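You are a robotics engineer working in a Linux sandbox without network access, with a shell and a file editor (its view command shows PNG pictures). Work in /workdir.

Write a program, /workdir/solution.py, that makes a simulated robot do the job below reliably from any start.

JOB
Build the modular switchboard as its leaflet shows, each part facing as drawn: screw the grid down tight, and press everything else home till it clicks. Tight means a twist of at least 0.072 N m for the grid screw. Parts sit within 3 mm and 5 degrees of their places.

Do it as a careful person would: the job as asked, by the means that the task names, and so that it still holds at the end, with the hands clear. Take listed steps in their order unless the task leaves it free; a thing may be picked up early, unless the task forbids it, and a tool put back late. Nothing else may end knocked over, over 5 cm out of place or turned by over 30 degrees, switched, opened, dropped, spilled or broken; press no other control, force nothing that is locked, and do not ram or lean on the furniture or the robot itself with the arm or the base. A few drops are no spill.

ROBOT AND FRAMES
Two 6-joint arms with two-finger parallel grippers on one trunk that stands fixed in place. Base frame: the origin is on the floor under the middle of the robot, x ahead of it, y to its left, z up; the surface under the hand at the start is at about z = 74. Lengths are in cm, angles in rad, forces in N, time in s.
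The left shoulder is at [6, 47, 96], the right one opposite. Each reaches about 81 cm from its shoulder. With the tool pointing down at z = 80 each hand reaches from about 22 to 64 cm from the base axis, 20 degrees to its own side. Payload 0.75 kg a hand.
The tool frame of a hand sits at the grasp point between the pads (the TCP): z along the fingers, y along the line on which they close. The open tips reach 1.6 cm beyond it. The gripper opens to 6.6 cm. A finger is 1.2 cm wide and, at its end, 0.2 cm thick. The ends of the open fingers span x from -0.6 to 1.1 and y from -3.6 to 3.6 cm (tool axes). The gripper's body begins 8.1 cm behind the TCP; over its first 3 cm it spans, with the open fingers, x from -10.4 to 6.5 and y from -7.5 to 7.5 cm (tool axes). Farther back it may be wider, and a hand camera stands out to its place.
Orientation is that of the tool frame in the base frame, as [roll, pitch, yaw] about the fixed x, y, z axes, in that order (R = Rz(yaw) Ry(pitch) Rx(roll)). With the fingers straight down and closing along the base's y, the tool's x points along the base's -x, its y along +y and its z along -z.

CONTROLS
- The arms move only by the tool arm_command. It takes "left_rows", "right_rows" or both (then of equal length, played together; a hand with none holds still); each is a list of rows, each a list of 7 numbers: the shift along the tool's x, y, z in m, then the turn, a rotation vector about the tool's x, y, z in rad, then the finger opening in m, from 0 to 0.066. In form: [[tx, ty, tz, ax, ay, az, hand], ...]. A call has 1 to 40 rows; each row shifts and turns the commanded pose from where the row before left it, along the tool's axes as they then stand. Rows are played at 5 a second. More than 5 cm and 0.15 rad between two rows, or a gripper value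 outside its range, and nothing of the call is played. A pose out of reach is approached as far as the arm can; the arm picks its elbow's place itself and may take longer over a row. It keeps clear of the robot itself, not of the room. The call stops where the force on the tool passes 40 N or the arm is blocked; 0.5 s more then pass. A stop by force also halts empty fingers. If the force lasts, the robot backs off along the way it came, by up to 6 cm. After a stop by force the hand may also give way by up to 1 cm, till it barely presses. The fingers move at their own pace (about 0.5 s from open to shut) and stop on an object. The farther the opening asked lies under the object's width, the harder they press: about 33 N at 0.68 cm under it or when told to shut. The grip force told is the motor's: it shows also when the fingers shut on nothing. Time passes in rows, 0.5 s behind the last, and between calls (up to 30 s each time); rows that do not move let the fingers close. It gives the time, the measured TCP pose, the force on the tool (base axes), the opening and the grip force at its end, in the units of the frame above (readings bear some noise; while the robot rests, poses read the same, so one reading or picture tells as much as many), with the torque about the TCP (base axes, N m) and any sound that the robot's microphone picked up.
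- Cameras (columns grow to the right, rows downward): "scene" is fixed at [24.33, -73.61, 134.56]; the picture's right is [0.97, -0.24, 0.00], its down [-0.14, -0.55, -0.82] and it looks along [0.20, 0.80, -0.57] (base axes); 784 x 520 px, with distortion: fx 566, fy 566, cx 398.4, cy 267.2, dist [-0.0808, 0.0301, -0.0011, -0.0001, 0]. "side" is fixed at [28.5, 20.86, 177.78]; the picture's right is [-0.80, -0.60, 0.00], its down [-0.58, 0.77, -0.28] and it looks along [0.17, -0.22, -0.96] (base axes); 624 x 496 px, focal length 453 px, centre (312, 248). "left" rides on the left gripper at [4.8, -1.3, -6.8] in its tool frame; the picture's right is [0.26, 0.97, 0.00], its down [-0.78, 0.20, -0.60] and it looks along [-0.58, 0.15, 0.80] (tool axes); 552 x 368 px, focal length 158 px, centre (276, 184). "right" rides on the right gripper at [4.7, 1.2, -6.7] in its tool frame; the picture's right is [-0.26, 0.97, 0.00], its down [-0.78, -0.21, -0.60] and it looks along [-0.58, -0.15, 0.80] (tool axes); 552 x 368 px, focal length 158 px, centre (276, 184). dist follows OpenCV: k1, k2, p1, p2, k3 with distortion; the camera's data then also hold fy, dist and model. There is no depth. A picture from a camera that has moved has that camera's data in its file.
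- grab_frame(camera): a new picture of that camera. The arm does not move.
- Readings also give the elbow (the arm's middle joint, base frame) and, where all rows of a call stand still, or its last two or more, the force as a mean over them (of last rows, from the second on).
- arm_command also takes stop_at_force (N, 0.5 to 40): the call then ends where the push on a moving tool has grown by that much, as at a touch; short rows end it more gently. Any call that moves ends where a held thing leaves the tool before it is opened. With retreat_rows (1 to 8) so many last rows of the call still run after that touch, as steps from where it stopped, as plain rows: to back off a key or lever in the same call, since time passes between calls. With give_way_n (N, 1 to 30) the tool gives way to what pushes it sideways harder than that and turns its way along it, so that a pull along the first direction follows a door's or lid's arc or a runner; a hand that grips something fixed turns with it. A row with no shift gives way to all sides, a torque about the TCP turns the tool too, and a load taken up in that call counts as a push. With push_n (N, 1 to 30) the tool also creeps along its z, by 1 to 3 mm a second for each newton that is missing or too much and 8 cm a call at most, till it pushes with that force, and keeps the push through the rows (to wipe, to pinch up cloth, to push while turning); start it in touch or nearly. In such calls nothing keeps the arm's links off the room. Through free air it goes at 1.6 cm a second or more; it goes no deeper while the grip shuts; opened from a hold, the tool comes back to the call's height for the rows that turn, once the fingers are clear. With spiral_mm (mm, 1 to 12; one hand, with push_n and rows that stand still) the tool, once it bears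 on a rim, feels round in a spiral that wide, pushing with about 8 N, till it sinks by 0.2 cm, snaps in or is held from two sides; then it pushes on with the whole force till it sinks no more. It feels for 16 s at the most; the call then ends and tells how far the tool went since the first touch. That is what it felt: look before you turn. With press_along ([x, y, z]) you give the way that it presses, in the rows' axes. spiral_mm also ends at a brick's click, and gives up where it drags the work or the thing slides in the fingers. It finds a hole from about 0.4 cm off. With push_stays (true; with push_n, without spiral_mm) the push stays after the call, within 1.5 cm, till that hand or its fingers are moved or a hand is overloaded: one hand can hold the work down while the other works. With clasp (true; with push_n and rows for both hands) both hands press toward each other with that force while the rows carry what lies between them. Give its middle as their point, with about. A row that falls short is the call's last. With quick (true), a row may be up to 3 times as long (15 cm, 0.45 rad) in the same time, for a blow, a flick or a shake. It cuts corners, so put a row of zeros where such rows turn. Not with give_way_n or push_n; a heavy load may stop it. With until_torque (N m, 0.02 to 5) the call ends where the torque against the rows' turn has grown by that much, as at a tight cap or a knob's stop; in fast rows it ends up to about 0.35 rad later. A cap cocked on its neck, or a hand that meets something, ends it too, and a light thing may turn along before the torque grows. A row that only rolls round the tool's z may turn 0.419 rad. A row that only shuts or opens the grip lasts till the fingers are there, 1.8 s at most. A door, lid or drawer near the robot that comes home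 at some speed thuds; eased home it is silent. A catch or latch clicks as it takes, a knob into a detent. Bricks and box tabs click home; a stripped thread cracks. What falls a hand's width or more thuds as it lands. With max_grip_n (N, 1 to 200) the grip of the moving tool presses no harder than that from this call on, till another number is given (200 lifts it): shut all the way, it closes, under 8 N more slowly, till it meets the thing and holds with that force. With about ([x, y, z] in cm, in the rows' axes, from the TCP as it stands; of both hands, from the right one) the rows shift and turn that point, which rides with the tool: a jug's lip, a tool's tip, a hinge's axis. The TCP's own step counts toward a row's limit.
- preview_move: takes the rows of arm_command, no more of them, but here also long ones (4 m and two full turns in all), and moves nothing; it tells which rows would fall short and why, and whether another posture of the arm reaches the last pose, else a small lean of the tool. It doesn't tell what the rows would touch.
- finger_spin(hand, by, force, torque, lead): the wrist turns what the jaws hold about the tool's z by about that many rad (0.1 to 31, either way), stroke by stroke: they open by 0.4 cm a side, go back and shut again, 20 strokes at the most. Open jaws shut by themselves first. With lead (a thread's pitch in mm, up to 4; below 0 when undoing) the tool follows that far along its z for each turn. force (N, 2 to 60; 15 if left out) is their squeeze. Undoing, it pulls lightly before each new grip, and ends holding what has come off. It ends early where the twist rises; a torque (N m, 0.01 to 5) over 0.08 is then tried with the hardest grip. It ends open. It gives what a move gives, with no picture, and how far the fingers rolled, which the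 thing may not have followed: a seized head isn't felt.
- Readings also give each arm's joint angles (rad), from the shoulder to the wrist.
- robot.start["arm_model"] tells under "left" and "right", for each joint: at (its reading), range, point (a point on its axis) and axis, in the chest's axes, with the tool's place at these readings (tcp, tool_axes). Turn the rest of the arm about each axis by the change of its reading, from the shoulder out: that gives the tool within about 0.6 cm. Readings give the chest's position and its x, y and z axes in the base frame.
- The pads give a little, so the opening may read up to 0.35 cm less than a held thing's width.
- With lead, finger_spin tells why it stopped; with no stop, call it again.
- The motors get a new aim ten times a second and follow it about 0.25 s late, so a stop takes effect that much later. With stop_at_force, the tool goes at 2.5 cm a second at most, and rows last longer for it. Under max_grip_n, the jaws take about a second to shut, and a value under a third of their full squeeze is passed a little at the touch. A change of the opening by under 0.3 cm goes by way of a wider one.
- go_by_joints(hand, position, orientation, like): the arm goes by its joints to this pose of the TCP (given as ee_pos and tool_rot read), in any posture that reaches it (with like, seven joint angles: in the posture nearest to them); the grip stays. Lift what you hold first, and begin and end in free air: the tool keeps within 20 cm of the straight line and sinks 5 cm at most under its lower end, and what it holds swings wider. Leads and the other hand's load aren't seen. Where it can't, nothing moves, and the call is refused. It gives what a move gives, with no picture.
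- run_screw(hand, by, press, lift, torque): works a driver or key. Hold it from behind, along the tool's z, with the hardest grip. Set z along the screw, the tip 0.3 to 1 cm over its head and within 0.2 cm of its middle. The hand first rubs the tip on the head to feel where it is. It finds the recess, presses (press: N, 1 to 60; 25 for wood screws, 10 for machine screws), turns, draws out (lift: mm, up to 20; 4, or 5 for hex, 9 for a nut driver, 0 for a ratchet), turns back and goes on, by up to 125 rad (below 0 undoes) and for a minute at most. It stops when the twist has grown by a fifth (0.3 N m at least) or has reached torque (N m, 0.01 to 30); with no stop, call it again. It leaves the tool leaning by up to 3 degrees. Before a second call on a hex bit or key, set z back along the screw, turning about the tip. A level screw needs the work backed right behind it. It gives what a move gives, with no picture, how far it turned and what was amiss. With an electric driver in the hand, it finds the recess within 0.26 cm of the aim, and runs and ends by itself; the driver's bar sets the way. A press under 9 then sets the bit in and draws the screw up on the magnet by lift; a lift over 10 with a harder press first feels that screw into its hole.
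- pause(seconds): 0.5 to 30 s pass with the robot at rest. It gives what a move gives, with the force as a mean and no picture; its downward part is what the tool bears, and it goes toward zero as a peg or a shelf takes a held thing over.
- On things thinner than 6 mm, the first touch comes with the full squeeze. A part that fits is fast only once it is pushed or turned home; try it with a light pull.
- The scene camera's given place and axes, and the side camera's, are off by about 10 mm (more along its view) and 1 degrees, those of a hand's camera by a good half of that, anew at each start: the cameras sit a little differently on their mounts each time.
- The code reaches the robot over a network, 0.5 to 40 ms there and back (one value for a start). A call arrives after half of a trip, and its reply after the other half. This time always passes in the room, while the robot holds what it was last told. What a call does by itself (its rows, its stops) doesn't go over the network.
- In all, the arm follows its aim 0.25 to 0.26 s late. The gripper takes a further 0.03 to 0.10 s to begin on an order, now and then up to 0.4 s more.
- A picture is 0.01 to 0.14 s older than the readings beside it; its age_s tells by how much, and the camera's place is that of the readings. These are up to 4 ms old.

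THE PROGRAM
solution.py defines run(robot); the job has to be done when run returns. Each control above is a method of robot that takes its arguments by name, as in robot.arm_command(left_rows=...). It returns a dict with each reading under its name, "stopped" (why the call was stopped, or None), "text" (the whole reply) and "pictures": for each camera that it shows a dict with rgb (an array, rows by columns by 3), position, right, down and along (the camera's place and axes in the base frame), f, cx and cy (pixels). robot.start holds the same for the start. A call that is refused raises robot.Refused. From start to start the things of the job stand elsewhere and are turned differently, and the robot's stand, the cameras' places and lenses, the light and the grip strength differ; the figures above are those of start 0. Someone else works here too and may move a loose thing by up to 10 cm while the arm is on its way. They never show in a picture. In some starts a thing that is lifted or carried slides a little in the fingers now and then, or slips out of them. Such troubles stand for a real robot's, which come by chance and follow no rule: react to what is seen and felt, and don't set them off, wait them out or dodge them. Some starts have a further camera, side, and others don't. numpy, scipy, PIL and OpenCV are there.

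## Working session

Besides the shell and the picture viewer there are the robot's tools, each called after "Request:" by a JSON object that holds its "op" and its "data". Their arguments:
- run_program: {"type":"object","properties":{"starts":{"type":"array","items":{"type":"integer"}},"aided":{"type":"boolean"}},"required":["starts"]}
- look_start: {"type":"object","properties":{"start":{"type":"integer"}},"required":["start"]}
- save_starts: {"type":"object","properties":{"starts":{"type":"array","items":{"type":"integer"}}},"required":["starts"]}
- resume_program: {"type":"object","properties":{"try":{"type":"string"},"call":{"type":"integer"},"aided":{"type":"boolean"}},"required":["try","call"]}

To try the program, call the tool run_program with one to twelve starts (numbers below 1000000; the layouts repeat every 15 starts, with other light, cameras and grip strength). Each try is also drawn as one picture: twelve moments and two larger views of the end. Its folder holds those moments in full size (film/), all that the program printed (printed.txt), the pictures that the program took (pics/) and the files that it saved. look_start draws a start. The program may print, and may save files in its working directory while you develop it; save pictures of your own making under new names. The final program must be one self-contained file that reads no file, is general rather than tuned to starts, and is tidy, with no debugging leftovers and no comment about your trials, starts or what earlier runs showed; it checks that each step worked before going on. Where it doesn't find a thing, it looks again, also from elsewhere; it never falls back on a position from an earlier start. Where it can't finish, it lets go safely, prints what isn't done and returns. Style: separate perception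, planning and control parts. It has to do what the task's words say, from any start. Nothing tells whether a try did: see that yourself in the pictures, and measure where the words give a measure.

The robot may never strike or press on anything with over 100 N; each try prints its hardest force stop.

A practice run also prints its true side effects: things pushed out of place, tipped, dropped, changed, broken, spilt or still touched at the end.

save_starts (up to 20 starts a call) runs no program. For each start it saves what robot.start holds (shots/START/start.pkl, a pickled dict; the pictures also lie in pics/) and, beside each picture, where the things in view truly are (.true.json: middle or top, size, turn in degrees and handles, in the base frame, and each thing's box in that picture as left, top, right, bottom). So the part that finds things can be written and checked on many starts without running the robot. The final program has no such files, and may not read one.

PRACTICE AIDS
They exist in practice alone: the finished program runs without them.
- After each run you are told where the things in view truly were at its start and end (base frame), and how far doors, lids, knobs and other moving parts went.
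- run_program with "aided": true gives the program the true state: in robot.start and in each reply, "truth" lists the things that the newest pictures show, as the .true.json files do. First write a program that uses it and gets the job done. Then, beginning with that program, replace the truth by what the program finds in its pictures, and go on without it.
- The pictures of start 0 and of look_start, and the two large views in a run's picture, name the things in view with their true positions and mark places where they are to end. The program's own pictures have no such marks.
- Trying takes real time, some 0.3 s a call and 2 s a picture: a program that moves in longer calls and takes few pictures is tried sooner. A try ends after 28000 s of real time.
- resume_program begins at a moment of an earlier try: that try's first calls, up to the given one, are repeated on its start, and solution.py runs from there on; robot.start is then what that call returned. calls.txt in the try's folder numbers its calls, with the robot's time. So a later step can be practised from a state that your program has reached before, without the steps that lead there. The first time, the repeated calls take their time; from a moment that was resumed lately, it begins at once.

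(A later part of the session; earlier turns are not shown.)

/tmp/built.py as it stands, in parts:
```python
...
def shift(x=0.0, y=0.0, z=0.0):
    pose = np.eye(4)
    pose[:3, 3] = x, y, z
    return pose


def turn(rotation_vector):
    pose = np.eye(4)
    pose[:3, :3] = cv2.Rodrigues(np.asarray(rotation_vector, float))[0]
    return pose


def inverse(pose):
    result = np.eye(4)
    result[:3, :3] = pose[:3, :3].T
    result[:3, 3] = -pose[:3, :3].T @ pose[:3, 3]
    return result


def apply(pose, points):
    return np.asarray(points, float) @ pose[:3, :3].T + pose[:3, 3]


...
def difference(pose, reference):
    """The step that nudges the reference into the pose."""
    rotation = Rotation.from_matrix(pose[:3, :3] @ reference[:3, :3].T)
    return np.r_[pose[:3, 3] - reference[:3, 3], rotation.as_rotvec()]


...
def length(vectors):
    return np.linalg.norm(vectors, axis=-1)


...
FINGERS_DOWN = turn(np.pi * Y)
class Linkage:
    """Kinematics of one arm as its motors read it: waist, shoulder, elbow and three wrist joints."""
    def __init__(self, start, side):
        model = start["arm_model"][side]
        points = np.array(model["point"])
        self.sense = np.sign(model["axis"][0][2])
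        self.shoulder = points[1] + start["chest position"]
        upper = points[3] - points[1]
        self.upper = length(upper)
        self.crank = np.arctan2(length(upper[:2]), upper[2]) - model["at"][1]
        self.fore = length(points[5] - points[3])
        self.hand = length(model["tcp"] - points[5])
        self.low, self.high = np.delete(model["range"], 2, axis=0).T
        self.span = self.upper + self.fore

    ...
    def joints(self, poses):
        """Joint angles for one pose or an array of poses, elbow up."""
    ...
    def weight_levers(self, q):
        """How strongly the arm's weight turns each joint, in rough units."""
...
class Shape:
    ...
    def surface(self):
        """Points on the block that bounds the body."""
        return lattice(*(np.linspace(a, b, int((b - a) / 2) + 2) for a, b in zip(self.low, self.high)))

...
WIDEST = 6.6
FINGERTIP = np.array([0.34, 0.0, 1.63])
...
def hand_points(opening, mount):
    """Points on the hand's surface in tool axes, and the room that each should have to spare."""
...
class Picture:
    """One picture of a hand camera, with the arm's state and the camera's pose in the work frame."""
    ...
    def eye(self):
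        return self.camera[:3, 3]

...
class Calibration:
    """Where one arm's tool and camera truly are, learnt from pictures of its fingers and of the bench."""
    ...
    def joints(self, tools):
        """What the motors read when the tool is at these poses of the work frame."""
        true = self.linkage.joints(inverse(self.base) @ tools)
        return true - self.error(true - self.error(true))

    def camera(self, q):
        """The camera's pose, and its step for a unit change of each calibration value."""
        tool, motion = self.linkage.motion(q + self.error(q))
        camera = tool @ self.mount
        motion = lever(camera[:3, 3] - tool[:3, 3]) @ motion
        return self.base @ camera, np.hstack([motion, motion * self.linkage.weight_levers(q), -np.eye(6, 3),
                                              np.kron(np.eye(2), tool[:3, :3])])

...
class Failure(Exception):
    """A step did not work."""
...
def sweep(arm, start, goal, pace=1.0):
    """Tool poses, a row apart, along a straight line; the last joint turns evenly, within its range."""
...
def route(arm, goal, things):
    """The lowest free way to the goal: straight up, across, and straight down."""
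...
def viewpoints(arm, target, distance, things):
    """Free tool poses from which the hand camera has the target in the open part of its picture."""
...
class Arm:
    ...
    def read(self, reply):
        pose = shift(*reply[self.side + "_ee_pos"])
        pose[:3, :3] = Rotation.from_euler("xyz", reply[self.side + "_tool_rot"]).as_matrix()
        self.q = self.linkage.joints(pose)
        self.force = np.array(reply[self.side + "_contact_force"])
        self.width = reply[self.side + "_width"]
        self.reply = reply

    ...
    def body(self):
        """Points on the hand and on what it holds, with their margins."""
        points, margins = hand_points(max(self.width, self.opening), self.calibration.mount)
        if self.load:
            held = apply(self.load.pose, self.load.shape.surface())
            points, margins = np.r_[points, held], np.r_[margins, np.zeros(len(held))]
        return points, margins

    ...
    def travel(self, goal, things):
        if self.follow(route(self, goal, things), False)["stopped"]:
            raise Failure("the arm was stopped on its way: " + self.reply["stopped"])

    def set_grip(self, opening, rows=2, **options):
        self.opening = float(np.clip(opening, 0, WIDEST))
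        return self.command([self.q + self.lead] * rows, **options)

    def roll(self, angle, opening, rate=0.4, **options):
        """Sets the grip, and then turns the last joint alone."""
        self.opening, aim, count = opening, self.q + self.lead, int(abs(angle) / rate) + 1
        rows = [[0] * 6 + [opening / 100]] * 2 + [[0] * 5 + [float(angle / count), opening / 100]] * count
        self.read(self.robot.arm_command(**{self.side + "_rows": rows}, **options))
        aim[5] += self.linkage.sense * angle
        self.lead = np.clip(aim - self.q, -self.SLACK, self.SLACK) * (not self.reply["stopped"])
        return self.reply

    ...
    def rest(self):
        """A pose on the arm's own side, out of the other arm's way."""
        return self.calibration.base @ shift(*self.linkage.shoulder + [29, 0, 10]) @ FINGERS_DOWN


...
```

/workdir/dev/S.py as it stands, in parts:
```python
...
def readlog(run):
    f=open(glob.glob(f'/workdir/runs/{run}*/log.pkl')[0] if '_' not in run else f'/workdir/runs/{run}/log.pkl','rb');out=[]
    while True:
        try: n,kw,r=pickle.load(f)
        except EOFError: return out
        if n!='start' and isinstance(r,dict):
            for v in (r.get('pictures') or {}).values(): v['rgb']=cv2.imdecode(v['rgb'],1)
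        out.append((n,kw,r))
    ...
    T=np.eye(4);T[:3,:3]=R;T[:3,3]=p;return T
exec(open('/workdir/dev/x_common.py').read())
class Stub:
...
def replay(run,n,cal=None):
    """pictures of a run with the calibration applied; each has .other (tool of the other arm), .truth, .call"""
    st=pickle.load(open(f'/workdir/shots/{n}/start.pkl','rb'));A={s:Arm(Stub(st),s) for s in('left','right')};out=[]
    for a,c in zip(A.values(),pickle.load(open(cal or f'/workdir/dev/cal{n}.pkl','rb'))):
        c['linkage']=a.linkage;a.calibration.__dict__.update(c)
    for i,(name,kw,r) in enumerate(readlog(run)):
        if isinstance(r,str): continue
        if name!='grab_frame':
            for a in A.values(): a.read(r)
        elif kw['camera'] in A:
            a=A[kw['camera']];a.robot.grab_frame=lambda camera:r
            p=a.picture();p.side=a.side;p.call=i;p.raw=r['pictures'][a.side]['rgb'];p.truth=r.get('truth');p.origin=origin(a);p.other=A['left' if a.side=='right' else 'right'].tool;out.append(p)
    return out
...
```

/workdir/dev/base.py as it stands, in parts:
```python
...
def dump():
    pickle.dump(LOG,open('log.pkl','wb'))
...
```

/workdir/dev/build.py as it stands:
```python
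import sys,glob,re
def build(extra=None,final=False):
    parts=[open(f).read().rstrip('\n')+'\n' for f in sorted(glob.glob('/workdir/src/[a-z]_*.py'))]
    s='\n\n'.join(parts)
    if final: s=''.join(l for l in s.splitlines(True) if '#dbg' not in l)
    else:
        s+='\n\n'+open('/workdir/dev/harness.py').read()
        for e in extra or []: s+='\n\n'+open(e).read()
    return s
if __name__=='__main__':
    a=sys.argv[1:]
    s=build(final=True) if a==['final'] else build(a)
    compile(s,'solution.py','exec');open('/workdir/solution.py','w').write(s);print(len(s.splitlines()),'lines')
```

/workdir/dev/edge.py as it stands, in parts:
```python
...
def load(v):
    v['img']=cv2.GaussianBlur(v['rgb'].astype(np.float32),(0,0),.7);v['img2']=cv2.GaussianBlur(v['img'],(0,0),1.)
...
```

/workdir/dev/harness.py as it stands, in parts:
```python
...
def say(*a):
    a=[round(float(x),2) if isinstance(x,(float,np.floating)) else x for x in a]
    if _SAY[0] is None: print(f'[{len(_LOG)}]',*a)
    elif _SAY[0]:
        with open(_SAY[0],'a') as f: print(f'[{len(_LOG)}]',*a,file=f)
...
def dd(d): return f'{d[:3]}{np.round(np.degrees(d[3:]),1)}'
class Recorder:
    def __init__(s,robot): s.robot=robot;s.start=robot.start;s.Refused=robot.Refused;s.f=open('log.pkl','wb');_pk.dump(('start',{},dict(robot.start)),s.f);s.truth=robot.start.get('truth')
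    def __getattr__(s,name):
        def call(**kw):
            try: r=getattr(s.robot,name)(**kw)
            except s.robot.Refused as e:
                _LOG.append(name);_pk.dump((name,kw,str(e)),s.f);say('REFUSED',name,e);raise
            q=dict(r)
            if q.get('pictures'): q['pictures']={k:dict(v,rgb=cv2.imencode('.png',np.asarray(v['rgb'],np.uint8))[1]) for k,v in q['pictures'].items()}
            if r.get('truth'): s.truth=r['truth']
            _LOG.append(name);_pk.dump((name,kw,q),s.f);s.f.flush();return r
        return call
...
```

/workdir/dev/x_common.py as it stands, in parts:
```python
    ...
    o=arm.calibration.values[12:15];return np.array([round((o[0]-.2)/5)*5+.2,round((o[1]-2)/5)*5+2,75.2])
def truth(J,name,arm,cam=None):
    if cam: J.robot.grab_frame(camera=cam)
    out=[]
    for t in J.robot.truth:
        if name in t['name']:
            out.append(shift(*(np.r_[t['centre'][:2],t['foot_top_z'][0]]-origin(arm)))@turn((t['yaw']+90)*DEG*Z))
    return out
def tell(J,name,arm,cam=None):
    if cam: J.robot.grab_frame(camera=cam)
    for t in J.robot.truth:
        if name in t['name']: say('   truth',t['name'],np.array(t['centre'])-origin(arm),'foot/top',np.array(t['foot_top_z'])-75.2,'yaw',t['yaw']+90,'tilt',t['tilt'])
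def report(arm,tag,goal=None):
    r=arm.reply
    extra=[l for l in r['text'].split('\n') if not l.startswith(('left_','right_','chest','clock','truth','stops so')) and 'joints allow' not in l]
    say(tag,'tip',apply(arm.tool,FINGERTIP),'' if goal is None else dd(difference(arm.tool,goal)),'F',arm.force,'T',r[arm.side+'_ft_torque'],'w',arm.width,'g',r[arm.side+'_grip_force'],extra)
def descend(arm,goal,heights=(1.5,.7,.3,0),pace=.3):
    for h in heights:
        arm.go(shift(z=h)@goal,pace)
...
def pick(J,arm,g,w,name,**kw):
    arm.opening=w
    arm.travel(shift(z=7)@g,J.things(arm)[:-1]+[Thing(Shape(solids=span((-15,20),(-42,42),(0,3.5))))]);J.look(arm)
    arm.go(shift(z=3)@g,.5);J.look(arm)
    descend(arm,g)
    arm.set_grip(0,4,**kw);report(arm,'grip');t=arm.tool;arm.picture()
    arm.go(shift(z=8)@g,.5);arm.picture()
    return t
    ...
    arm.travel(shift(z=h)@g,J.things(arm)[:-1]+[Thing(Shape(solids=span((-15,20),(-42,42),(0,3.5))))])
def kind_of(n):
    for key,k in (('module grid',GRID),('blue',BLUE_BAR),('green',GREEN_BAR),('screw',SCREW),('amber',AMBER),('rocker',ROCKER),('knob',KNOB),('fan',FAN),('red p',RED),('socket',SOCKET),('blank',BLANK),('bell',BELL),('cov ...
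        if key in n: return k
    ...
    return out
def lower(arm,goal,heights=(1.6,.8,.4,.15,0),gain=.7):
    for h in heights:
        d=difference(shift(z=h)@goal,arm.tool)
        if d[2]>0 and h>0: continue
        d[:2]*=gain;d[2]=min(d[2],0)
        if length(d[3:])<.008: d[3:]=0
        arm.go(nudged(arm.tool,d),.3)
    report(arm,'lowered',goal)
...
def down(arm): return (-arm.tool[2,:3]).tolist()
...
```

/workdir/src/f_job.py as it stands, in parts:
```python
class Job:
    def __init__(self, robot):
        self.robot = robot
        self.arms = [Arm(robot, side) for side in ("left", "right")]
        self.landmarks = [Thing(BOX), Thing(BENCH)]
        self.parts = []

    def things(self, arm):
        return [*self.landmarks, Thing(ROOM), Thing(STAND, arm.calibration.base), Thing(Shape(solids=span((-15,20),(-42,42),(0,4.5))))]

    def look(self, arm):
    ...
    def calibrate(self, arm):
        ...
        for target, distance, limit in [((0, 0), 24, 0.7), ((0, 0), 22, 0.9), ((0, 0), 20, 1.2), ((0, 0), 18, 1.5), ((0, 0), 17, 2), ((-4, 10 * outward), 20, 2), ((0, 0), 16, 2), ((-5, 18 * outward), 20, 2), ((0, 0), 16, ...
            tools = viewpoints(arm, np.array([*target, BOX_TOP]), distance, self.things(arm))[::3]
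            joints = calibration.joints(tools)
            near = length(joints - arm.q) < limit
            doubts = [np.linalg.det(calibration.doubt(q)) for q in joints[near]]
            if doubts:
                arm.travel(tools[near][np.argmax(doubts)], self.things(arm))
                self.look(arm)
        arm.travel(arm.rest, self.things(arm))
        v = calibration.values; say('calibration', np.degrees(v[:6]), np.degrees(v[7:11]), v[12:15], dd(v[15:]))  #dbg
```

```bash
cd /workdir && cat > src/e_control.py <<'E'
# ======================================================================================
# Control
# ======================================================================================


def camera_pose(shot):
    pose = shift(*shot["position"])
    pose[:3, :3] = Rotation.from_matrix(np.array([shot["right"], shot["down"], shot["along"]]).T).as_matrix()
    return pose


class Arm:
    """Moves one arm in the work frame, and makes up for the sag and the friction of its soft joints."""

    SAG = np.array([0, -11.2, -7.6, -7, -2.4, 0]) / 1000
    FRICTION = np.array([2, 4.5, 4, 3.3, 3.4, 3.2]) / 1000
    LOAD_FRICTION = np.array([0, 5.7, 4, 0, 2, 0]) / 1000

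    def __init__(self, robot, side, sounds):
        self.robot, self.side, self.sounds = robot, side, sounds
        self.linkage = Linkage(robot.start, side)
        self.read(robot.start)
        mount = inverse(self.linkage.pose(self.q)) @ camera_pose(robot.start["pictures"][side])
        self.calibration = Calibration(self.linkage, mount)
        self.aim = self.q  # what the motors were last told; None where the robot has changed that by itself
        self.trim = np.zeros(6)
        self.opening = WIDEST
        self.load = None  # what the hand holds, placed in the tool's frame

    def read(self, reply):
        pose = shift(*reply[self.side + "_ee_pos"])
        pose[:3, :3] = Rotation.from_euler("xyz", reply[self.side + "_tool_rot"]).as_matrix()
        self.q = self.linkage.joints(pose)
        self.width = reply[self.side + "_width"]
        self.stopped = reply.get("stopped")
        self.sounds += reply.get("heard") or []
        self.reply, self.force = reply, np.array(reply[self.side + "_contact_force"])  #dbg
        if reply.get("heard") or self.stopped or 'out of reach' in reply['text']: report(self, '  !')  #dbg

    @property
    def tool(self):
        return self.calibration.tool(self.q)

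    @property
    def rest(self):
        """A pose on the arm's own side, out of the other arm's way."""
        return self.calibration.base @ shift(*self.linkage.shoulder + [29, 0, 10]) @ FINGERS_DOWN

    def body(self):
        """Points on the hand and on what it holds, with their margins."""
        points, margins = hand_points(max(self.width, self.opening), self.calibration.mount)
        if self.load:
            held = apply(self.load.pose, self.load.shape.surface())
            points, margins = np.r_[points, held], np.r_[margins, np.zeros(len(held))]
        return points, margins

    def aims(self, tools):
        """The aims that draw the joints through the tool poses; the first one only takes up the slack."""
        at, aims = self.q, []
        for q in self.calibration.joints(np.array(tools)):
            levers = self.linkage.weight_levers(q)
            pull = np.clip((q - at) / 0.001, -1, 1)
            lead = self.trim + self.SAG * levers + pull * (self.FRICTION + self.LOAD_FRICTION * abs(levers))
            aims += [q + lead] if aims else [at + lead, q + lead]
            at = np.where(abs(pull) < 1, at, q)
        return aims

    def play(self, steps, **options):
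        """Sends rows for these steps in the tool's axes."""
        rows = [[*np.round(np.divide(step, [100, 100, 100, 1, 1, 1]), 7).tolist(), self.opening / 100] for step in steps]
        for first in range(0, len(rows), 40):
            self.read(self.robot.arm_command(**{self.side + "_rows": rows[first:first + 40]}, **options))
            if self.stopped or "push_n" in options:
                self.aim = None
                return

    def follow(self, tools):
        """Runs through the tool poses, one in each row."""
        if self.aim is None:
            self.settle(self.tool, learn=False)
        aims, steps = self.aims(tools), []
        for before, after in itertools.pairwise(map(self.linkage.pose, [self.aim, *aims])):
            step = difference(inverse(before) @ after, shift())
            count = int(max(length(step[:3]) / 4.9, length(step[3:]) / 0.149)) + 1
            steps += [np.r_[apply(turn(-step[3:] * i / count), step[:3]), step[3:]] / count for i in range(count)]
        self.aim = aims[-1]
        self.play(steps)
        if self.stopped:
            raise Failure("the arm was stopped on its way")

    def settle(self, goal, learn=True):
        """Goes the last millimetres to a pose, by an aim that does not build on earlier ones."""
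        self.aim = self.aims([goal])[-1]
        pose = self.linkage.pose(self.aim)
        self.read(self.robot.go_by_joints(hand=self.side, position=pose[:3, 3].tolist(),
                                          orientation=Rotation.from_matrix(pose[:3, :3]).as_euler("xyz").tolist(),
                                          like=np.insert(self.aim, 2, 0).tolist()))
        if learn and length(goal[:3, 3] - self.tool[:3, 3]) < 0.4:
            self.trim = np.clip(self.trim + 0.3 * (self.calibration.joints(goal) - self.q), -0.008, 0.008)

    def go(self, goal, pace=1.0):
        self.follow(sweep(self, self.tool, goal, pace))

    def travel(self, goal, things):
        self.follow(route(self, goal, things))
        self.settle(goal)

    def grip(self, opening, rows=3, **options):
        self.opening = float(np.clip(opening, 0, WIDEST))
        self.play(np.zeros((rows, 6)), **options)

    def push(self, force, rows, **options):
        """Presses straight down."""
        self.play(np.zeros((rows, 6)), push_n=force, press_along=(-self.tool[2, :3]).tolist(), **options)

    def roll(self, angle, opening, rate=0.4, **options):
        """Sets the grip, and then turns the last joint alone."""
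        if self.aim is None:
            self.settle(self.tool, learn=False)
        self.opening, count = opening, int(abs(angle) / rate) + 1
        self.aim = self.aim + self.linkage.sense * angle * np.eye(6)[5]
        self.play([np.zeros(6)] * 2 + [np.eye(6)[5] * angle / count] * count, **options)

    def picture(self):
        shot = self.robot.grab_frame(camera=self.side)["pictures"][self.side]
        return Picture(shot, self.q, self.width, self.calibration.mount, self.calibration.camera(self.q)[0])
E
python3 - <<'E'
s=open('src/f_job.py').read()
s=s.replace('self.arms = [Arm(robot, side) for','self.sounds = []\n        self.arms = [Arm(robot, side, self.sounds) for').replace('arm.set_grip(','arm.grip(')
s=s.replace("""        arm.travel(arm.rest, self.things(arm))
""","")
s+='''
    def view(self, arm, target, distance=19):
        tools = viewpoints(arm, np.array(target, float), distance, self.things(arm))
        if not len(tools):
            say('no view', target)  #dbg
            return None
        cost = length(arm.calibration.joints(tools) - arm.q) + 4 * length(tools[:, :2, 2])
        arm.travel(tools[cost.argmin()], self.things(arm))
        say('arrived', dd(difference(arm.tool, tools[cost.argmin()])), arm.trim * 1e3)  #dbg
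        return self.look(arm)
'''
open('src/f_job.py','w').write(s)
s=open('dev/harness.py').read()
s=s.replace("class Recorder","""def report(arm,tag,goal=None):
    r=arm.reply
    extra=[l[:150] for l in r['text'].split('\\n') if not l.startswith(('left_','right_','chest','clock','truth','stops so')) and 'joints allow' not in l]
    say(tag,'tip',apply(arm.tool,FINGERTIP) if hasattr(arm,'calibration') else '','' if goal is None else dd(difference(arm.tool,goal)),'F',arm.force,'Tz',r[arm.side+'_ft_torque'][2],'w',arm.width,'g',r[arm.side+'_grip_force'],extra or '',r.get('heard') or '')
class Recorder""")
open('dev/harness.py','w').write(s)
s=open('dev/x_common.py').read()
import re
keep=s[:s.index('def truth(')]+s[s.index('def tell('):s.index('def report(')]+s[s.index('def kind_of'):s.index('def lower(')]
open('dev/x_old.py','w').write(s);open('dev/x_common.py','w').write(keep)
s=open('dev/S.py').read()
s=s.replace("Arm(Stub(st),s)","Arm(Stub(st),s,[])")
open('dev/S.py','w').write(s)
E
python3 - <<'E'
import sys;sys.path.insert(0,'/workdir')
from dev.S import *
print([r['heard'] for n,k,r in readlog('022') if 'heard' in r])
E
cat > dev/x1.py <<'E'
def experiment(robot):
    J=Job(robot);L,R=J.arms
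    for a in J.arms: a.go(shift(z=4)@a.tool);a.go(a.rest)
    for a,ys in ((L,(8,21,33)),(R,(-3,-15,-25,-35))):
        J.calibrate(a)
        for i,y in enumerate(ys):
            for x in (-10,2,14)[::(-1)**i]:
                if abs(y)>10 or x!=2: J.view(a,(x,y,2))
        a.travel(a.rest,J.things(a))
    _pk.dump([a.calibration.__dict__|{'linkage':None} for a in J.arms],open('cal.pkl','wb'))
    say('calls',len(_LOG))
E
python3 dev/build.py dev/x_common.py dev/x1.py
```

```text
['snap', 'snap', 'pop', 'snap, pop, pop', 'pop, snap', 'pop', 'snap']
1056 lines
```

```bash
cd /workdir && sed -i 's|self.sounds += reply.get("heard") or \[\]|self.sounds += (reply.get("heard") or "").replace(",", " ").split()|' src/e_control.py && python3 dev/build.py dev/x_common.py dev/x1.py
```

```text
1056 lines
```

Request:
{"op": "run_program", "data": {"starts": [15,17,18,21,22,26,27,40], "aided": true}}

```text
start 15: the program ran to its end; ended at 181 s after 140 calls; force stops 0; side effects: none; picture: runs/025_start15/film.png
truly, at the start (base frame, cm): grey module grid middle [46.2, 29.0, 77.6], turned -90.0 degrees; blue neutral bar middle [63.4, -24.4, 75.9], turned 100.0 degrees; green earth bar middle [64.2, -16.2, 75.9], turned 2.0 degrees; grid screw middle [36.2, -9.9, 74.9], turned 55.0 degrees; grid screw middle [51.0, -24.6, 76.1], turned -160.0 degrees; amber indicator module middle [44.2, -21.4, 76.9], turned 79.0 degrees; white rocker switch middle [48.7, -15.3, 76.9], turned -62.0 degrees; white rocker switch middle [42.2, -14.8, 76.9], turned -164.0 degrees; white rocker switch middle [38.3, -32.8, 76.9], turned 166.0 degrees; fan regulator middle [58.2, -33.0, 77.4], turned -90.0 degrees; red power switch middle [44.9, -34.1, 76.9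], turned 104.0 degrees; socket module middle [56.7, -26.5, 76.9], turned -178.0 degrees; cream blank module middle [50.9, -34.8, 76.9], turned 155.0 degrees; white rocker switch middle [54.9, -19.7, 76.9], turned -4.0 degrees; grey bell push middle [38.5, -21.8, 76.9], turned 4.0 degrees; white cover plate middle [61.8, 29.0, 77.7], turned -90.0 degrees
truly, at the end (base frame, cm): grey module grid middle [46.2, 29.0, 77.6], turned -90.0 degrees; blue neutral bar middle [63.4, -24.4, 75.9], turned 100.0 degrees; green earth bar middle [64.2, -16.2, 75.9], turned 2.0 degrees; grid screw middle [36.2, -9.9, 74.9], turned 55.0 degrees; grid screw middle [51.0, -24.6, 76.1], turned -160.0 degrees; amber indicator module middle [44.2, -21.4, 76.9], turned 79.0 degrees; white rocker switch middle [48.7, -15.3, 76.9], turned -62.0 degrees; white rocker switch middle [42.2, -14.8, 76.9], turned -164.0 degrees; white rocker switch middle [38.3, -32.8, 76.9], turned 166.0 degrees; fan regulator middle [58.2, -33.0, 77.4], turned -90.0 degrees; red power switch middle [44.9, -34.1, 76.9], turned 104.0 degrees; socket module middle [56.7, -26.5, 76.9], turned -178.0 degrees; cream blank module middle [50.9, -34.8, 76.9], turned 155.0 degrees; white rocker switch middle [54.9, -19.7, 76.9], turned -4.0 degrees; grey bell push middle [38.5, -21.8, 76.9], turned 4.0 degrees; white cover plate middle [61.8, 29.0, 77.7], turned -90.0 degrees

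start 17: the program ran to its end; ended at 194 s after 143 calls; force stops 0; side effects: none; picture: runs/025_start17/film.png
truly, at the start (base frame, cm): grey module grid middle [36.2, 34.0, 77.6], turned -90.0 degrees; blue neutral bar middle [49.0, -8.7, 75.9], turned -26.0 degrees; green earth bar middle [57.2, -13.5, 75.9], turned -90.0 degrees; grid screw middle [55.9, -4.9, 76.1], turned -17.0 degrees; amber indicator module middle [29.7, -4.2, 76.9], turned 1.0 degrees; white rocker switch middle [46.8, -15.8, 76.9], turned 17.0 degrees; white rocker switch middle [38.6, -23.8, 76.9], turned -100.0 degrees; white rocker switch middle [30.1, -30.6, 76.9], turned -177.0 degrees; fan regulator middle [39.5, -15.4, 77.4], turned 30.0 degrees; red power switch middle [32.5, -22.4, 76.9], turned -90.0 degrees; socket module middle [31.2, -16.7, 76.9], turned -55.0 degrees; cream blank module middle [35.8, -31.4, 76.9], turned -138.0 degrees; white rocker switch middle [38.8, -8.3, 76.9], turned 104.0 degrees; grey bell push middle [28.5, 17.0, 76.9], turned 129.0 degrees; white cover plate middle [51.8, 34.0, 77.7], turned -90.0 degrees; black regulator knob middle [46.9, -24.5, 75.9], turned -80.0 degrees
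truly, at the end (base frame, cm): grey module grid middle [36.2, 34.0, 77.6], turned -90.0 degrees; blue neutral bar middle [49.0, -8.7, 75.9], turned -26.0 degrees; green earth bar middle [57.2, -13.5, 75.9], turned -90.0 degrees; amber indicator module middle [29.7, -4.2, 76.9], turned 1.0 degrees; white rocker switch middle [46.8, -15.8, 76.9], turned 17.0 degrees; white rocker switch middle [38.6, -23.8, 76.9], turned -100.0 degrees; white rocker switch middle [30.1, -30.6, 76.9], turned -177.0 degrees; fan regulator middle [39.5, -15.4, 77.4], turned 30.0 degrees; red power switch middle [32.5, -22.4, 76.9], turned -90.0 degrees; socket module middle [31.2, -16.7, 76.9], turned -55.0 degrees; cream blank module middle [35.8, -31.4, 76.9], turned -138.0 degrees; white rocker switch middle [38.8, -8.3, 76.9], turned 104.0 degrees; grey bell push middle [28.5, 17.0, 76.9], turned 129.0 degrees; white cover plate middle [51.8, 34.0, 77.7], turned -90.0 degrees; black regulator knob middle [46.9, -24.5, 75.9], turned -80.0 degrees; blue plug middle [34.4, -45.2, 75.8], turned -90.0 degrees

start 18: the program ran to its end; ended at 195 s after 143 calls; force stops 0; side effects: none; picture: runs/025_start18/film.png
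truly, at the start (base frame, cm): grey module grid middle [41.2, 29.0, 77.6], turned -90.0 degrees; blue neutral bar middle [33.5, 0.5, 75.9], turned -97.0 degrees; green earth bar middle [62.2, -18.5, 75.9], turned -90.0 degrees; grid screw middle [44.7, -27.7, 76.1], turned 43.0 degrees; grid screw middle [61.9, -38.3, 76.1], turned -48.0 degrees; amber indicator module middle [34.9, -19.5, 76.9], turned -159.0 degrees; white rocker switch middle [57.5, -11.7, 76.9], turned -68.0 degrees; white rocker switch middle [57.2, -18.7, 76.9], turned -156.0 degrees; white rocker switch middle [37.5, -33.6, 76.9], turned -90.0 degrees; fan regulator middle [54.1, -32.8, 77.4], turned -177.0 degrees; red power switch middle [39.8, -15.9, 76.9], turned -7.0 degrees; socket module middle [53.2, -25.5, 76.9], turned -90.0 degrees; cream blank module middle [46.1, -37.3, 76.9], turned 116.0 degrees; white rocker switch middle [47.9, -14.8, 76.9], turned -163.0 degrees; grey bell push middle [35.4, -26.6, 76.9], turned -112.0 degrees; white cover plate middle [56.8, 29.0, 77.7], turned -90.0 degrees
truly, at the end (base frame, cm): grey module grid middle [41.2, 29.0, 77.6], turned -90.0 degrees; blue neutral bar middle [33.5, 0.5, 75.9], turned -97.0 degrees; green earth bar middle [62.2, -18.5, 75.9], turned -90.0 degrees; amber indicator module middle [34.9, -19.5, 76.9], turned -159.0 degrees; white rocker switch middle [57.5, -11.7, 76.9], turned -68.0 degrees; white rocker switch middle [57.2, -18.7, 76.9], turned -156.0 degrees; white rocker switch middle [37.5, -33.6, 76.9], turned -90.0 degrees; fan regulator middle [54.1, -32.8, 77.4], turned -177.0 degrees; red power switch middle [39.8, -15.9, 76.9], turned -7.0 degrees; socket module middle [53.2, -25.5, 76.9], turned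 -90.0 degrees; cream blank module middle [46.1, -37.3, 76.9], turned 116.0 degrees; white rocker switch middle [47.9, -14.8, 76.9], turned -163.0 degrees; grey bell push middle [35.4, -26.6, 76.9], turned -112.0 degrees; white cover plate middle [56.8, 29.0, 77.7], turned -90.0 degrees; black regulator knob middle [60.7, -34.5, 75.9], turned 90.0 degrees; blue plug middle [39.4, -50.2, 75.8], turned -90.0 degrees

start 21: the program ran to its end; ended at 203 s after 143 calls; force stops 0; side effects: none; picture: runs/025_start21/film.png
truly, at the start (base frame, cm): grey module grid middle [36.2, 24.0, 77.6], turned -90.0 degrees; blue neutral bar middle [53.6, -17.1, 75.9], turned -177.0 degrees; green earth bar middle [57.2, -23.5, 75.9], turned -90.0 degrees; amber indicator module middle [31.3, -40.6, 76.9], turned -34.0 degrees; white rocker switch middle [33.7, -18.2, 76.9], turned 67.0 degrees; white rocker switch middle [40.0, -32.4, 76.9], turned -90.0 degrees; white rocker switch middle [29.9, -27.0, 76.9], turned 85.0 degrees; fan regulator middle [48.8, -39.3, 77.4], turned 155.0 degrees; red power switch middle [32.5, -32.4, 76.9], turned -90.0 degrees; socket module middle [49.0, -31.3, 76.9], turned 24.0 degrees; cream blank module middle [37.1, -26.5, 76.9], turned -30.0 degrees; white rocker switch middle [52.2, -22.0, 76.9], turned 146.0 degrees; grey bell push middle [46.1, -22.3, 76.9], turned -11.0 degrees; white cover plate middle [51.8, 24.0, 77.7], turned -90.0 degrees; black regulator knob middle [55.7, -39.5, 75.9], turned 90.0 degrees; wooden wall box middle [40.2, -3.0, 77.7], turned -90.0 degrees
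truly, at the end (base frame, cm): grey module grid middle [36.2, 24.0, 77.6], turned -90.0 degrees; blue neutral bar middle [53.6, -17.1, 75.9], turned -177.0 degrees; green earth bar middle [57.2, -23.5, 75.9], turned -90.0 degrees; amber indicator module middle [31.3, -40.6, 76.9], turned -34.0 degrees; white rocker switch middle [33.7, -18.2, 76.9], turned 67.0 degrees; white rocker switch middle [40.0, -32.4, 76.9], turned -90.0 degrees; white rocker switch middle [29.9, -27.0, 76.9], turned 85.0 degrees; fan regulator middle [48.8, -39.3, 77.4], turned 155.0 degrees; red power switch middle [32.5, -32.4, 76.9], turned -90.0 degrees; socket module middle [49.0, -31.3, 76.9], turned 24.0 degrees; cream blank module middle [37.1, -26.5, 76.9], turned -30.0 degrees; white rocker switch middle [52.2, -22.0, 76.9], turned 146.0 degrees; grey bell push middle [46.1, -22.3, 76.9], turned -11.0 degrees; white cover plate middle [51.8, 24.0, 77.7], turned -90.0 degrees; black regulator knob middle [55.7, -39.5, 75.9], turned 90.0 degrees; red plug middle [34.4, -48.6, 75.8], turned -90.0 degrees

start 22: the program ran to its end; ended at 196 s after 143 calls; force stops 0; side effects: none; picture: runs/025_start22/film.png
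truly, at the start (base frame, cm): grey module grid middle [36.2, 44.0, 77.6], turned -90.0 degrees; blue neutral bar middle [52.2, -3.5, 75.9], turned -90.0 degrees; green earth bar middle [57.2, -3.5, 75.9], turned -90.0 degrees; grid screw middle [53.5, -14.5, 76.1], turned 102.0 degrees; grid screw middle [26.6, -6.0, 74.9], turned -89.0 degrees; amber indicator module middle [40.0, -6.2, 76.9], turned -90.0 degrees; white rocker switch middle [29.1, 9.1, 76.9], turned -1.0 degrees; white rocker switch middle [28.5, -0.3, 76.9], turned -65.0 degrees; white rocker switch middle [29.0, -20.9, 76.9], turned -31.0 degrees; fan regulator middle [56.6, -21.2, 77.4], turned -115.0 degrees; red power switch middle [29.4, -13.9, 76.9], turned -75.0 degrees; socket module middle [48.2, -10.5, 76.9], turned -90.0 degrees; cream blank module middle [47.5, -3.3, 76.9], turned -140.0 degrees; white rocker switch middle [36.0, -18.0, 76.9], turned -172.0 degrees; grey bell push middle [50.2, -19.1, 76.9], turned -16.0 degrees; white cover plate middle [51.8, 44.0, 77.7], turned -90.0 degrees
truly, at the end (base frame, cm): grey module grid middle [36.2, 44.0, 77.6], turned -90.0 degrees; blue neutral bar middle [52.2, -3.5, 75.9], turned -90.0 degrees; green earth bar middle [57.2, -3.5, 75.9], turned -90.0 degrees; amber indicator module middle [40.0, -6.2, 76.9], turned -90.0 degrees; white rocker switch middle [29.1, 9.1, 76.9], turned -1.0 degrees; white rocker switch middle [28.5, -0.3, 76.9], turned -65.0 degrees; white rocker switch middle [29.0, -20.9, 76.9], turned -31.0 degrees; fan regulator middle [56.6, -21.2, 77.4], turned -115.0 degrees; red power switch middle [29.4, -13.9, 76.9], turned -75.0 degrees; socket module middle [48.2, -10.5, 76.9], turned -90.0 degrees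; cream blank module middle [47.5, -3.3, 76.9], turned -140.0 degrees; white rocker switch middle [36.0, -18.0, 76.9], turned -172.0 degrees; grey bell push middle [50.2, -19.1, 76.9], turned -16.0 degrees; white cover plate middle [51.8, 44.0, 77.7], turned -90.0 degrees; black regulator knob middle [42.5, -19.4, 75.9], turned -97.0 degrees; yellow plug middle [34.4, -41.8, 75.8], turned -90.0 degrees

start 26: the program ran to its end; ended at 194 s after 140 calls; force stops 0; side effects: none; picture: runs/025_start26/film.png
truly, at the start (base frame, cm): grey module grid middle [41.2, 44.0, 77.6], turned -90.0 degrees; blue neutral bar middle [57.2, -3.5, 75.9], turned -90.0 degrees; green earth bar middle [62.2, -3.5, 75.9], turned -90.0 degrees; grid screw middle [31.6, -17.8, 74.9], turned 118.0 degrees; grid screw middle [31.4, 0.6, 74.9], turned 15.0 degrees; amber indicator module middle [51.1, -4.9, 76.9], turned 86.0 degrees; white rocker switch middle [37.5, 0.0, 76.9], turned -90.0 degrees; white rocker switch middle [40.9, -17.4, 76.9], turned -97.0 degrees; white rocker switch middle [60.9, -20.9, 76.9], turned 99.0 degrees; fan regulator middle [53.2, -18.0, 77.4], turned -90.0 degrees; red power switch middle [33.4, 8.7, 76.9], turned 144.0 degrees; socket module middle [53.2, -10.5, 76.9], turned -90.0 degrees; cream blank module middle [57.3, 3.3, 76.9], turned 59.0 degrees; white rocker switch middle [44.6, -5.3, 76.9], turned 119.0 degrees; grey bell push middle [35.1, -19.5, 76.9], turned 165.0 degrees; white cover plate middle [56.8, 44.0, 77.7], turned -90.0 degrees
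truly, at the end (base frame, cm): grey module grid middle [41.2, 44.0, 77.6], turned -90.0 degrees; blue neutral bar middle [57.2, -3.5, 75.9], turned -90.0 degrees; green earth bar middle [62.2, -3.5, 75.9], turned -90.0 degrees; grid screw middle [31.6, -17.8, 74.9], turned 118.0 degrees; grid screw middle [31.4, 0.6, 74.9], turned 15.0 degrees; amber indicator module middle [51.1, -4.9, 76.9], turned 86.0 degrees; white rocker switch middle [37.5, 0.0, 76.9], turned -90.0 degrees; white rocker switch middle [40.9, -17.4, 76.9], turned -97.0 degrees; white rocker switch middle [60.9, -20.9, 76.9], turned 99.0 degrees; fan regulator middle [53.2, -18.0, 77.4], turned -90.0 degrees; red power switch middle [33.4, 8.7, 76.9], turned 144.0 degrees; socket module middle [53.2, -10.5, 76.9], turned -90.0 degrees; cream blank module middle [57.3, 3.3, 76.9], turned 59.0 degrees; white rocker switch middle [44.6, -5.3, 76.9], turned 119.0 degrees; grey bell push middle [35.1, -19.5, 76.9], turned 165.0 degrees; white cover plate middle [56.8, 44.0, 77.7], turned -90.0 degrees

start 27: the program ran to its end; ended at 190 s after 143 calls; force stops 0; side effects: none; picture: runs/025_start27/film.png
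truly, at the start (base frame, cm): grey module grid middle [36.2, 39.0, 77.6], turned -90.0 degrees; blue neutral bar middle [52.2, -8.5, 75.9], turned -90.0 degrees; green earth bar middle [57.2, -8.5, 75.9], turned -90.0 degrees; amber indicator module middle [39.2, -22.6, 76.9], turned 93.0 degrees; white rocker switch middle [26.4, 5.7, 75.7], turned -9.0 degrees; white rocker switch middle [40.0, -17.4, 76.9], turned -90.0 degrees; white rocker switch middle [30.9, -22.8, 76.9], turned -63.0 degrees; fan regulator middle [48.5, -19.7, 77.4], turned -122.0 degrees; red power switch middle [32.5, -17.4, 76.9], turned -90.0 degrees; socket module middle [32.0, -10.4, 76.9], turned 53.0 degrees; cream blank module middle [28.6, -3.5, 76.9], turned 44.0 degrees; white rocker switch middle [40.2, -9.4, 76.9], turned -89.0 degrees; grey bell push middle [43.7, -5.0, 76.9], turned 71.0 degrees; white cover plate middle [51.8, 39.0, 77.7], turned -90.0 degrees; black regulator knob middle [55.7, -24.5, 75.9], turned 90.0 degrees; wooden wall box middle [40.2, 12.0, 77.7], turned -90.0 degrees
truly, at the end (base frame, cm): grey module grid middle [36.2, 39.0, 77.6], turned -90.0 degrees; blue neutral bar middle [52.2, -8.5, 75.9], turned -90.0 degrees; green earth bar middle [57.2, -8.5, 75.9], turned -90.0 degrees; grid screw middle [47.1, -9.9, 76.1], turned 86.0 degrees; amber indicator module middle [39.2, -22.6, 76.9], turned 93.0 degrees; white rocker switch middle [26.4, 5.7, 75.7], turned -9.0 degrees; white rocker switch middle [40.0, -17.4, 76.9], turned -90.0 degrees; white rocker switch middle [30.9, -22.8, 76.9], turned -63.0 degrees; fan regulator middle [48.5, -19.7, 77.4], turned -122.0 degrees; red power switch middle [32.5, -17.4, 76.9], turned -90.0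 degrees; socket module middle [32.0, -10.4, 76.9], turned 53.0 degrees; cream blank module middle [28.6, -3.5, 76.9], turned 44.0 degrees; white rocker switch middle [40.2, -9.4, 76.9], turned -89.0 degrees; grey bell push middle [43.7, -5.0, 76.9], turned 71.0 degrees; white cover plate middle [51.8, 39.0, 77.7], turned -90.0 degrees; black regulator knob middle [55.7, -24.5, 75.9], turned 90.0 degrees

start 40: the program ran to its end; ended at 196 s after 143 calls; force stops 0; side effects: none; picture: runs/025_start40/film.png
truly, at the start (base frame, cm): grey module grid middle [36.2, 24.0, 77.6], turned -90.0 degrees; blue neutral bar middle [52.2, -23.5, 75.9], turned -90.0 degrees; green earth bar middle [57.2, -23.5, 75.9], turned -90.0 degrees; amber indicator module middle [37.9, -25.2, 76.9], turned 108.0 degrees; white rocker switch middle [32.8, -25.9, 76.9], turned 4.0 degrees; white rocker switch middle [40.0, -32.4, 76.9], turned -90.0 degrees; white rocker switch middle [42.5, -19.3, 76.9], turned 107.0 degrees; fan regulator middle [50.3, -39.0, 77.4], turned -120.0 degrees; red power switch middle [29.6, -19.6, 76.9], turned -55.0 degrees; socket module middle [46.9, -25.9, 76.9], turned 57.0 degrees; cream blank module middle [40.1, -36.3, 76.9], turned -90.0 degrees; white rocker switch middle [49.3, -33.4, 76.9], turned 92.0 degrees; grey bell push middle [28.3, -12.6, 76.9], turned -91.0 degrees; white cover plate middle [51.8, 24.0, 77.7], turned -90.0 degrees; black regulator knob middle [53.6, -17.0, 75.9], turned 178.0 degrees; wooden wall box middle [40.2, -3.0, 77.7], turned -90.0 degrees
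truly, at the end (base frame, cm): grey module grid middle [36.2, 24.0, 77.6], turned -90.0 degrees; blue neutral bar middle [52.2, -23.5, 75.9], turned -90.0 degrees; green earth bar middle [57.2, -23.5, 75.9], turned -90.0 degrees; grid screw middle [29.6, -24.7, 76.1], turned -138.0 degrees; amber indicator module middle [37.9, -25.2, 76.9], turned 108.0 degrees; white rocker switch middle [32.8, -25.9, 76.9], turned 4.0 degrees; white rocker switch middle [40.0, -32.4, 76.9], turned -90.0 degrees; white rocker switch middle [42.5, -19.3, 76.9], turned 107.0 degrees; fan regulator middle [50.3, -39.0, 77.4], turned -120.0 degrees; red power switch middle [29.6, -19.6, 76.9], turned -55.0 degrees; socket module middle [46.9, -25.9, 76.9], turned 57.0 degrees; cream blank module middle [40.1, -36.3, 76.9], turned -90.0 degrees; white rocker switch middle [49.3, -33.4, 76.9], turned 92.0 degrees; grey bell push middle [28.3, -12.6, 76.9], turned -91.0 degrees; white cover plate middle [51.8, 24.0, 77.7], turned -90.0 degrees; black regulator knob middle [53.6, -17.0, 75.9], turned 178.0 degrees
```

```bash
cd /workdir; tail -qn1 runs/025*/say.txt; grep -h -E "mount|box|no view|REFU|  !" runs/025*/say.txt | cut -c1-200
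```

```text
[140] real 147.86 cpu 8.0
[143] real 152.94 cpu 9.93
[143] real 151.46 cpu 9.49
[143] real 159.9 cpu 10.84
[143] real 148.94 cpu 10.11
[140] real 156.28 cpu 8.81
[143] real 153.49 cpu 10.73
[143] real 156.24 cpu 11.03
[11] mount 123 124 [ 0.82  0.06 -0.95][ 0.   0.7 -0.5]
[13] box 213 241
[76] mount 141 141 [ 0.31 -0.43 -0.31][ 0.6 -0.   0.5]
[78] box 186 208
[11] mount 133 133 [ 0.75  0.01 -0.2 ][-0.1  0.1  0.1]
[13] box 229 241
[76] mount 155 155 [-0.3  -0.28  0.33][-0.2  0.1  0.1]
[78] box 207 218
[11] mount 146 147 [ 0.09 -0.24  0.34][ 0.  -0.3 -0.1]
[13] box 227 247
[76] mount 168 168 [-0.32  0.12  1.01][0.2 0.3 0.2]
[78] box 216 228
[11] mount 136 137 [-0.01 -0.23 -0.33][-0.3 -0.5 -0.5]
[13] box 199 203
[76] mount 137 137 [ 0.07  0.69 -0.44][-0.2 -0.1  0.3]
[78] box 183 193
[11] mount 137 139 [-0.03  0.19 -0.38][-0.4  0.1 -0.3]
[13] box 192 199
[76] mount 142 142 [-0.33 -0.38 -0.54][0.4 0.  0.4]
[78] box 207 217
[11] mount 160 160 [0.4  0.42 0.97][ 0.5  0.5 -0.2]
[13] box 225 231
[76] mount 137 137 [ 0.54  0.42 -0.35][-0.3  0.   0.2]
[78] box 238 243
[111] no view (14, -3, 2)
[11] mount 137 137 [-0.16  0.11 -0.44][-0.3 -0.2 -0.4]
[13] box 202 213
[76] mount 129 129 [ 0.12  0.91 -0.76][-0.2  0.  -0. ]
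[78] box 209 214
[11] mount 134 136 [-0.06 -0.1  -0.47][-0.5  0.4 -0.3]
[13] box 213 218
[76] mount 144 144 [-0.06 -0.01 -0.29][-0.1 -0.1 -0. ]
[78] box 181 192
```

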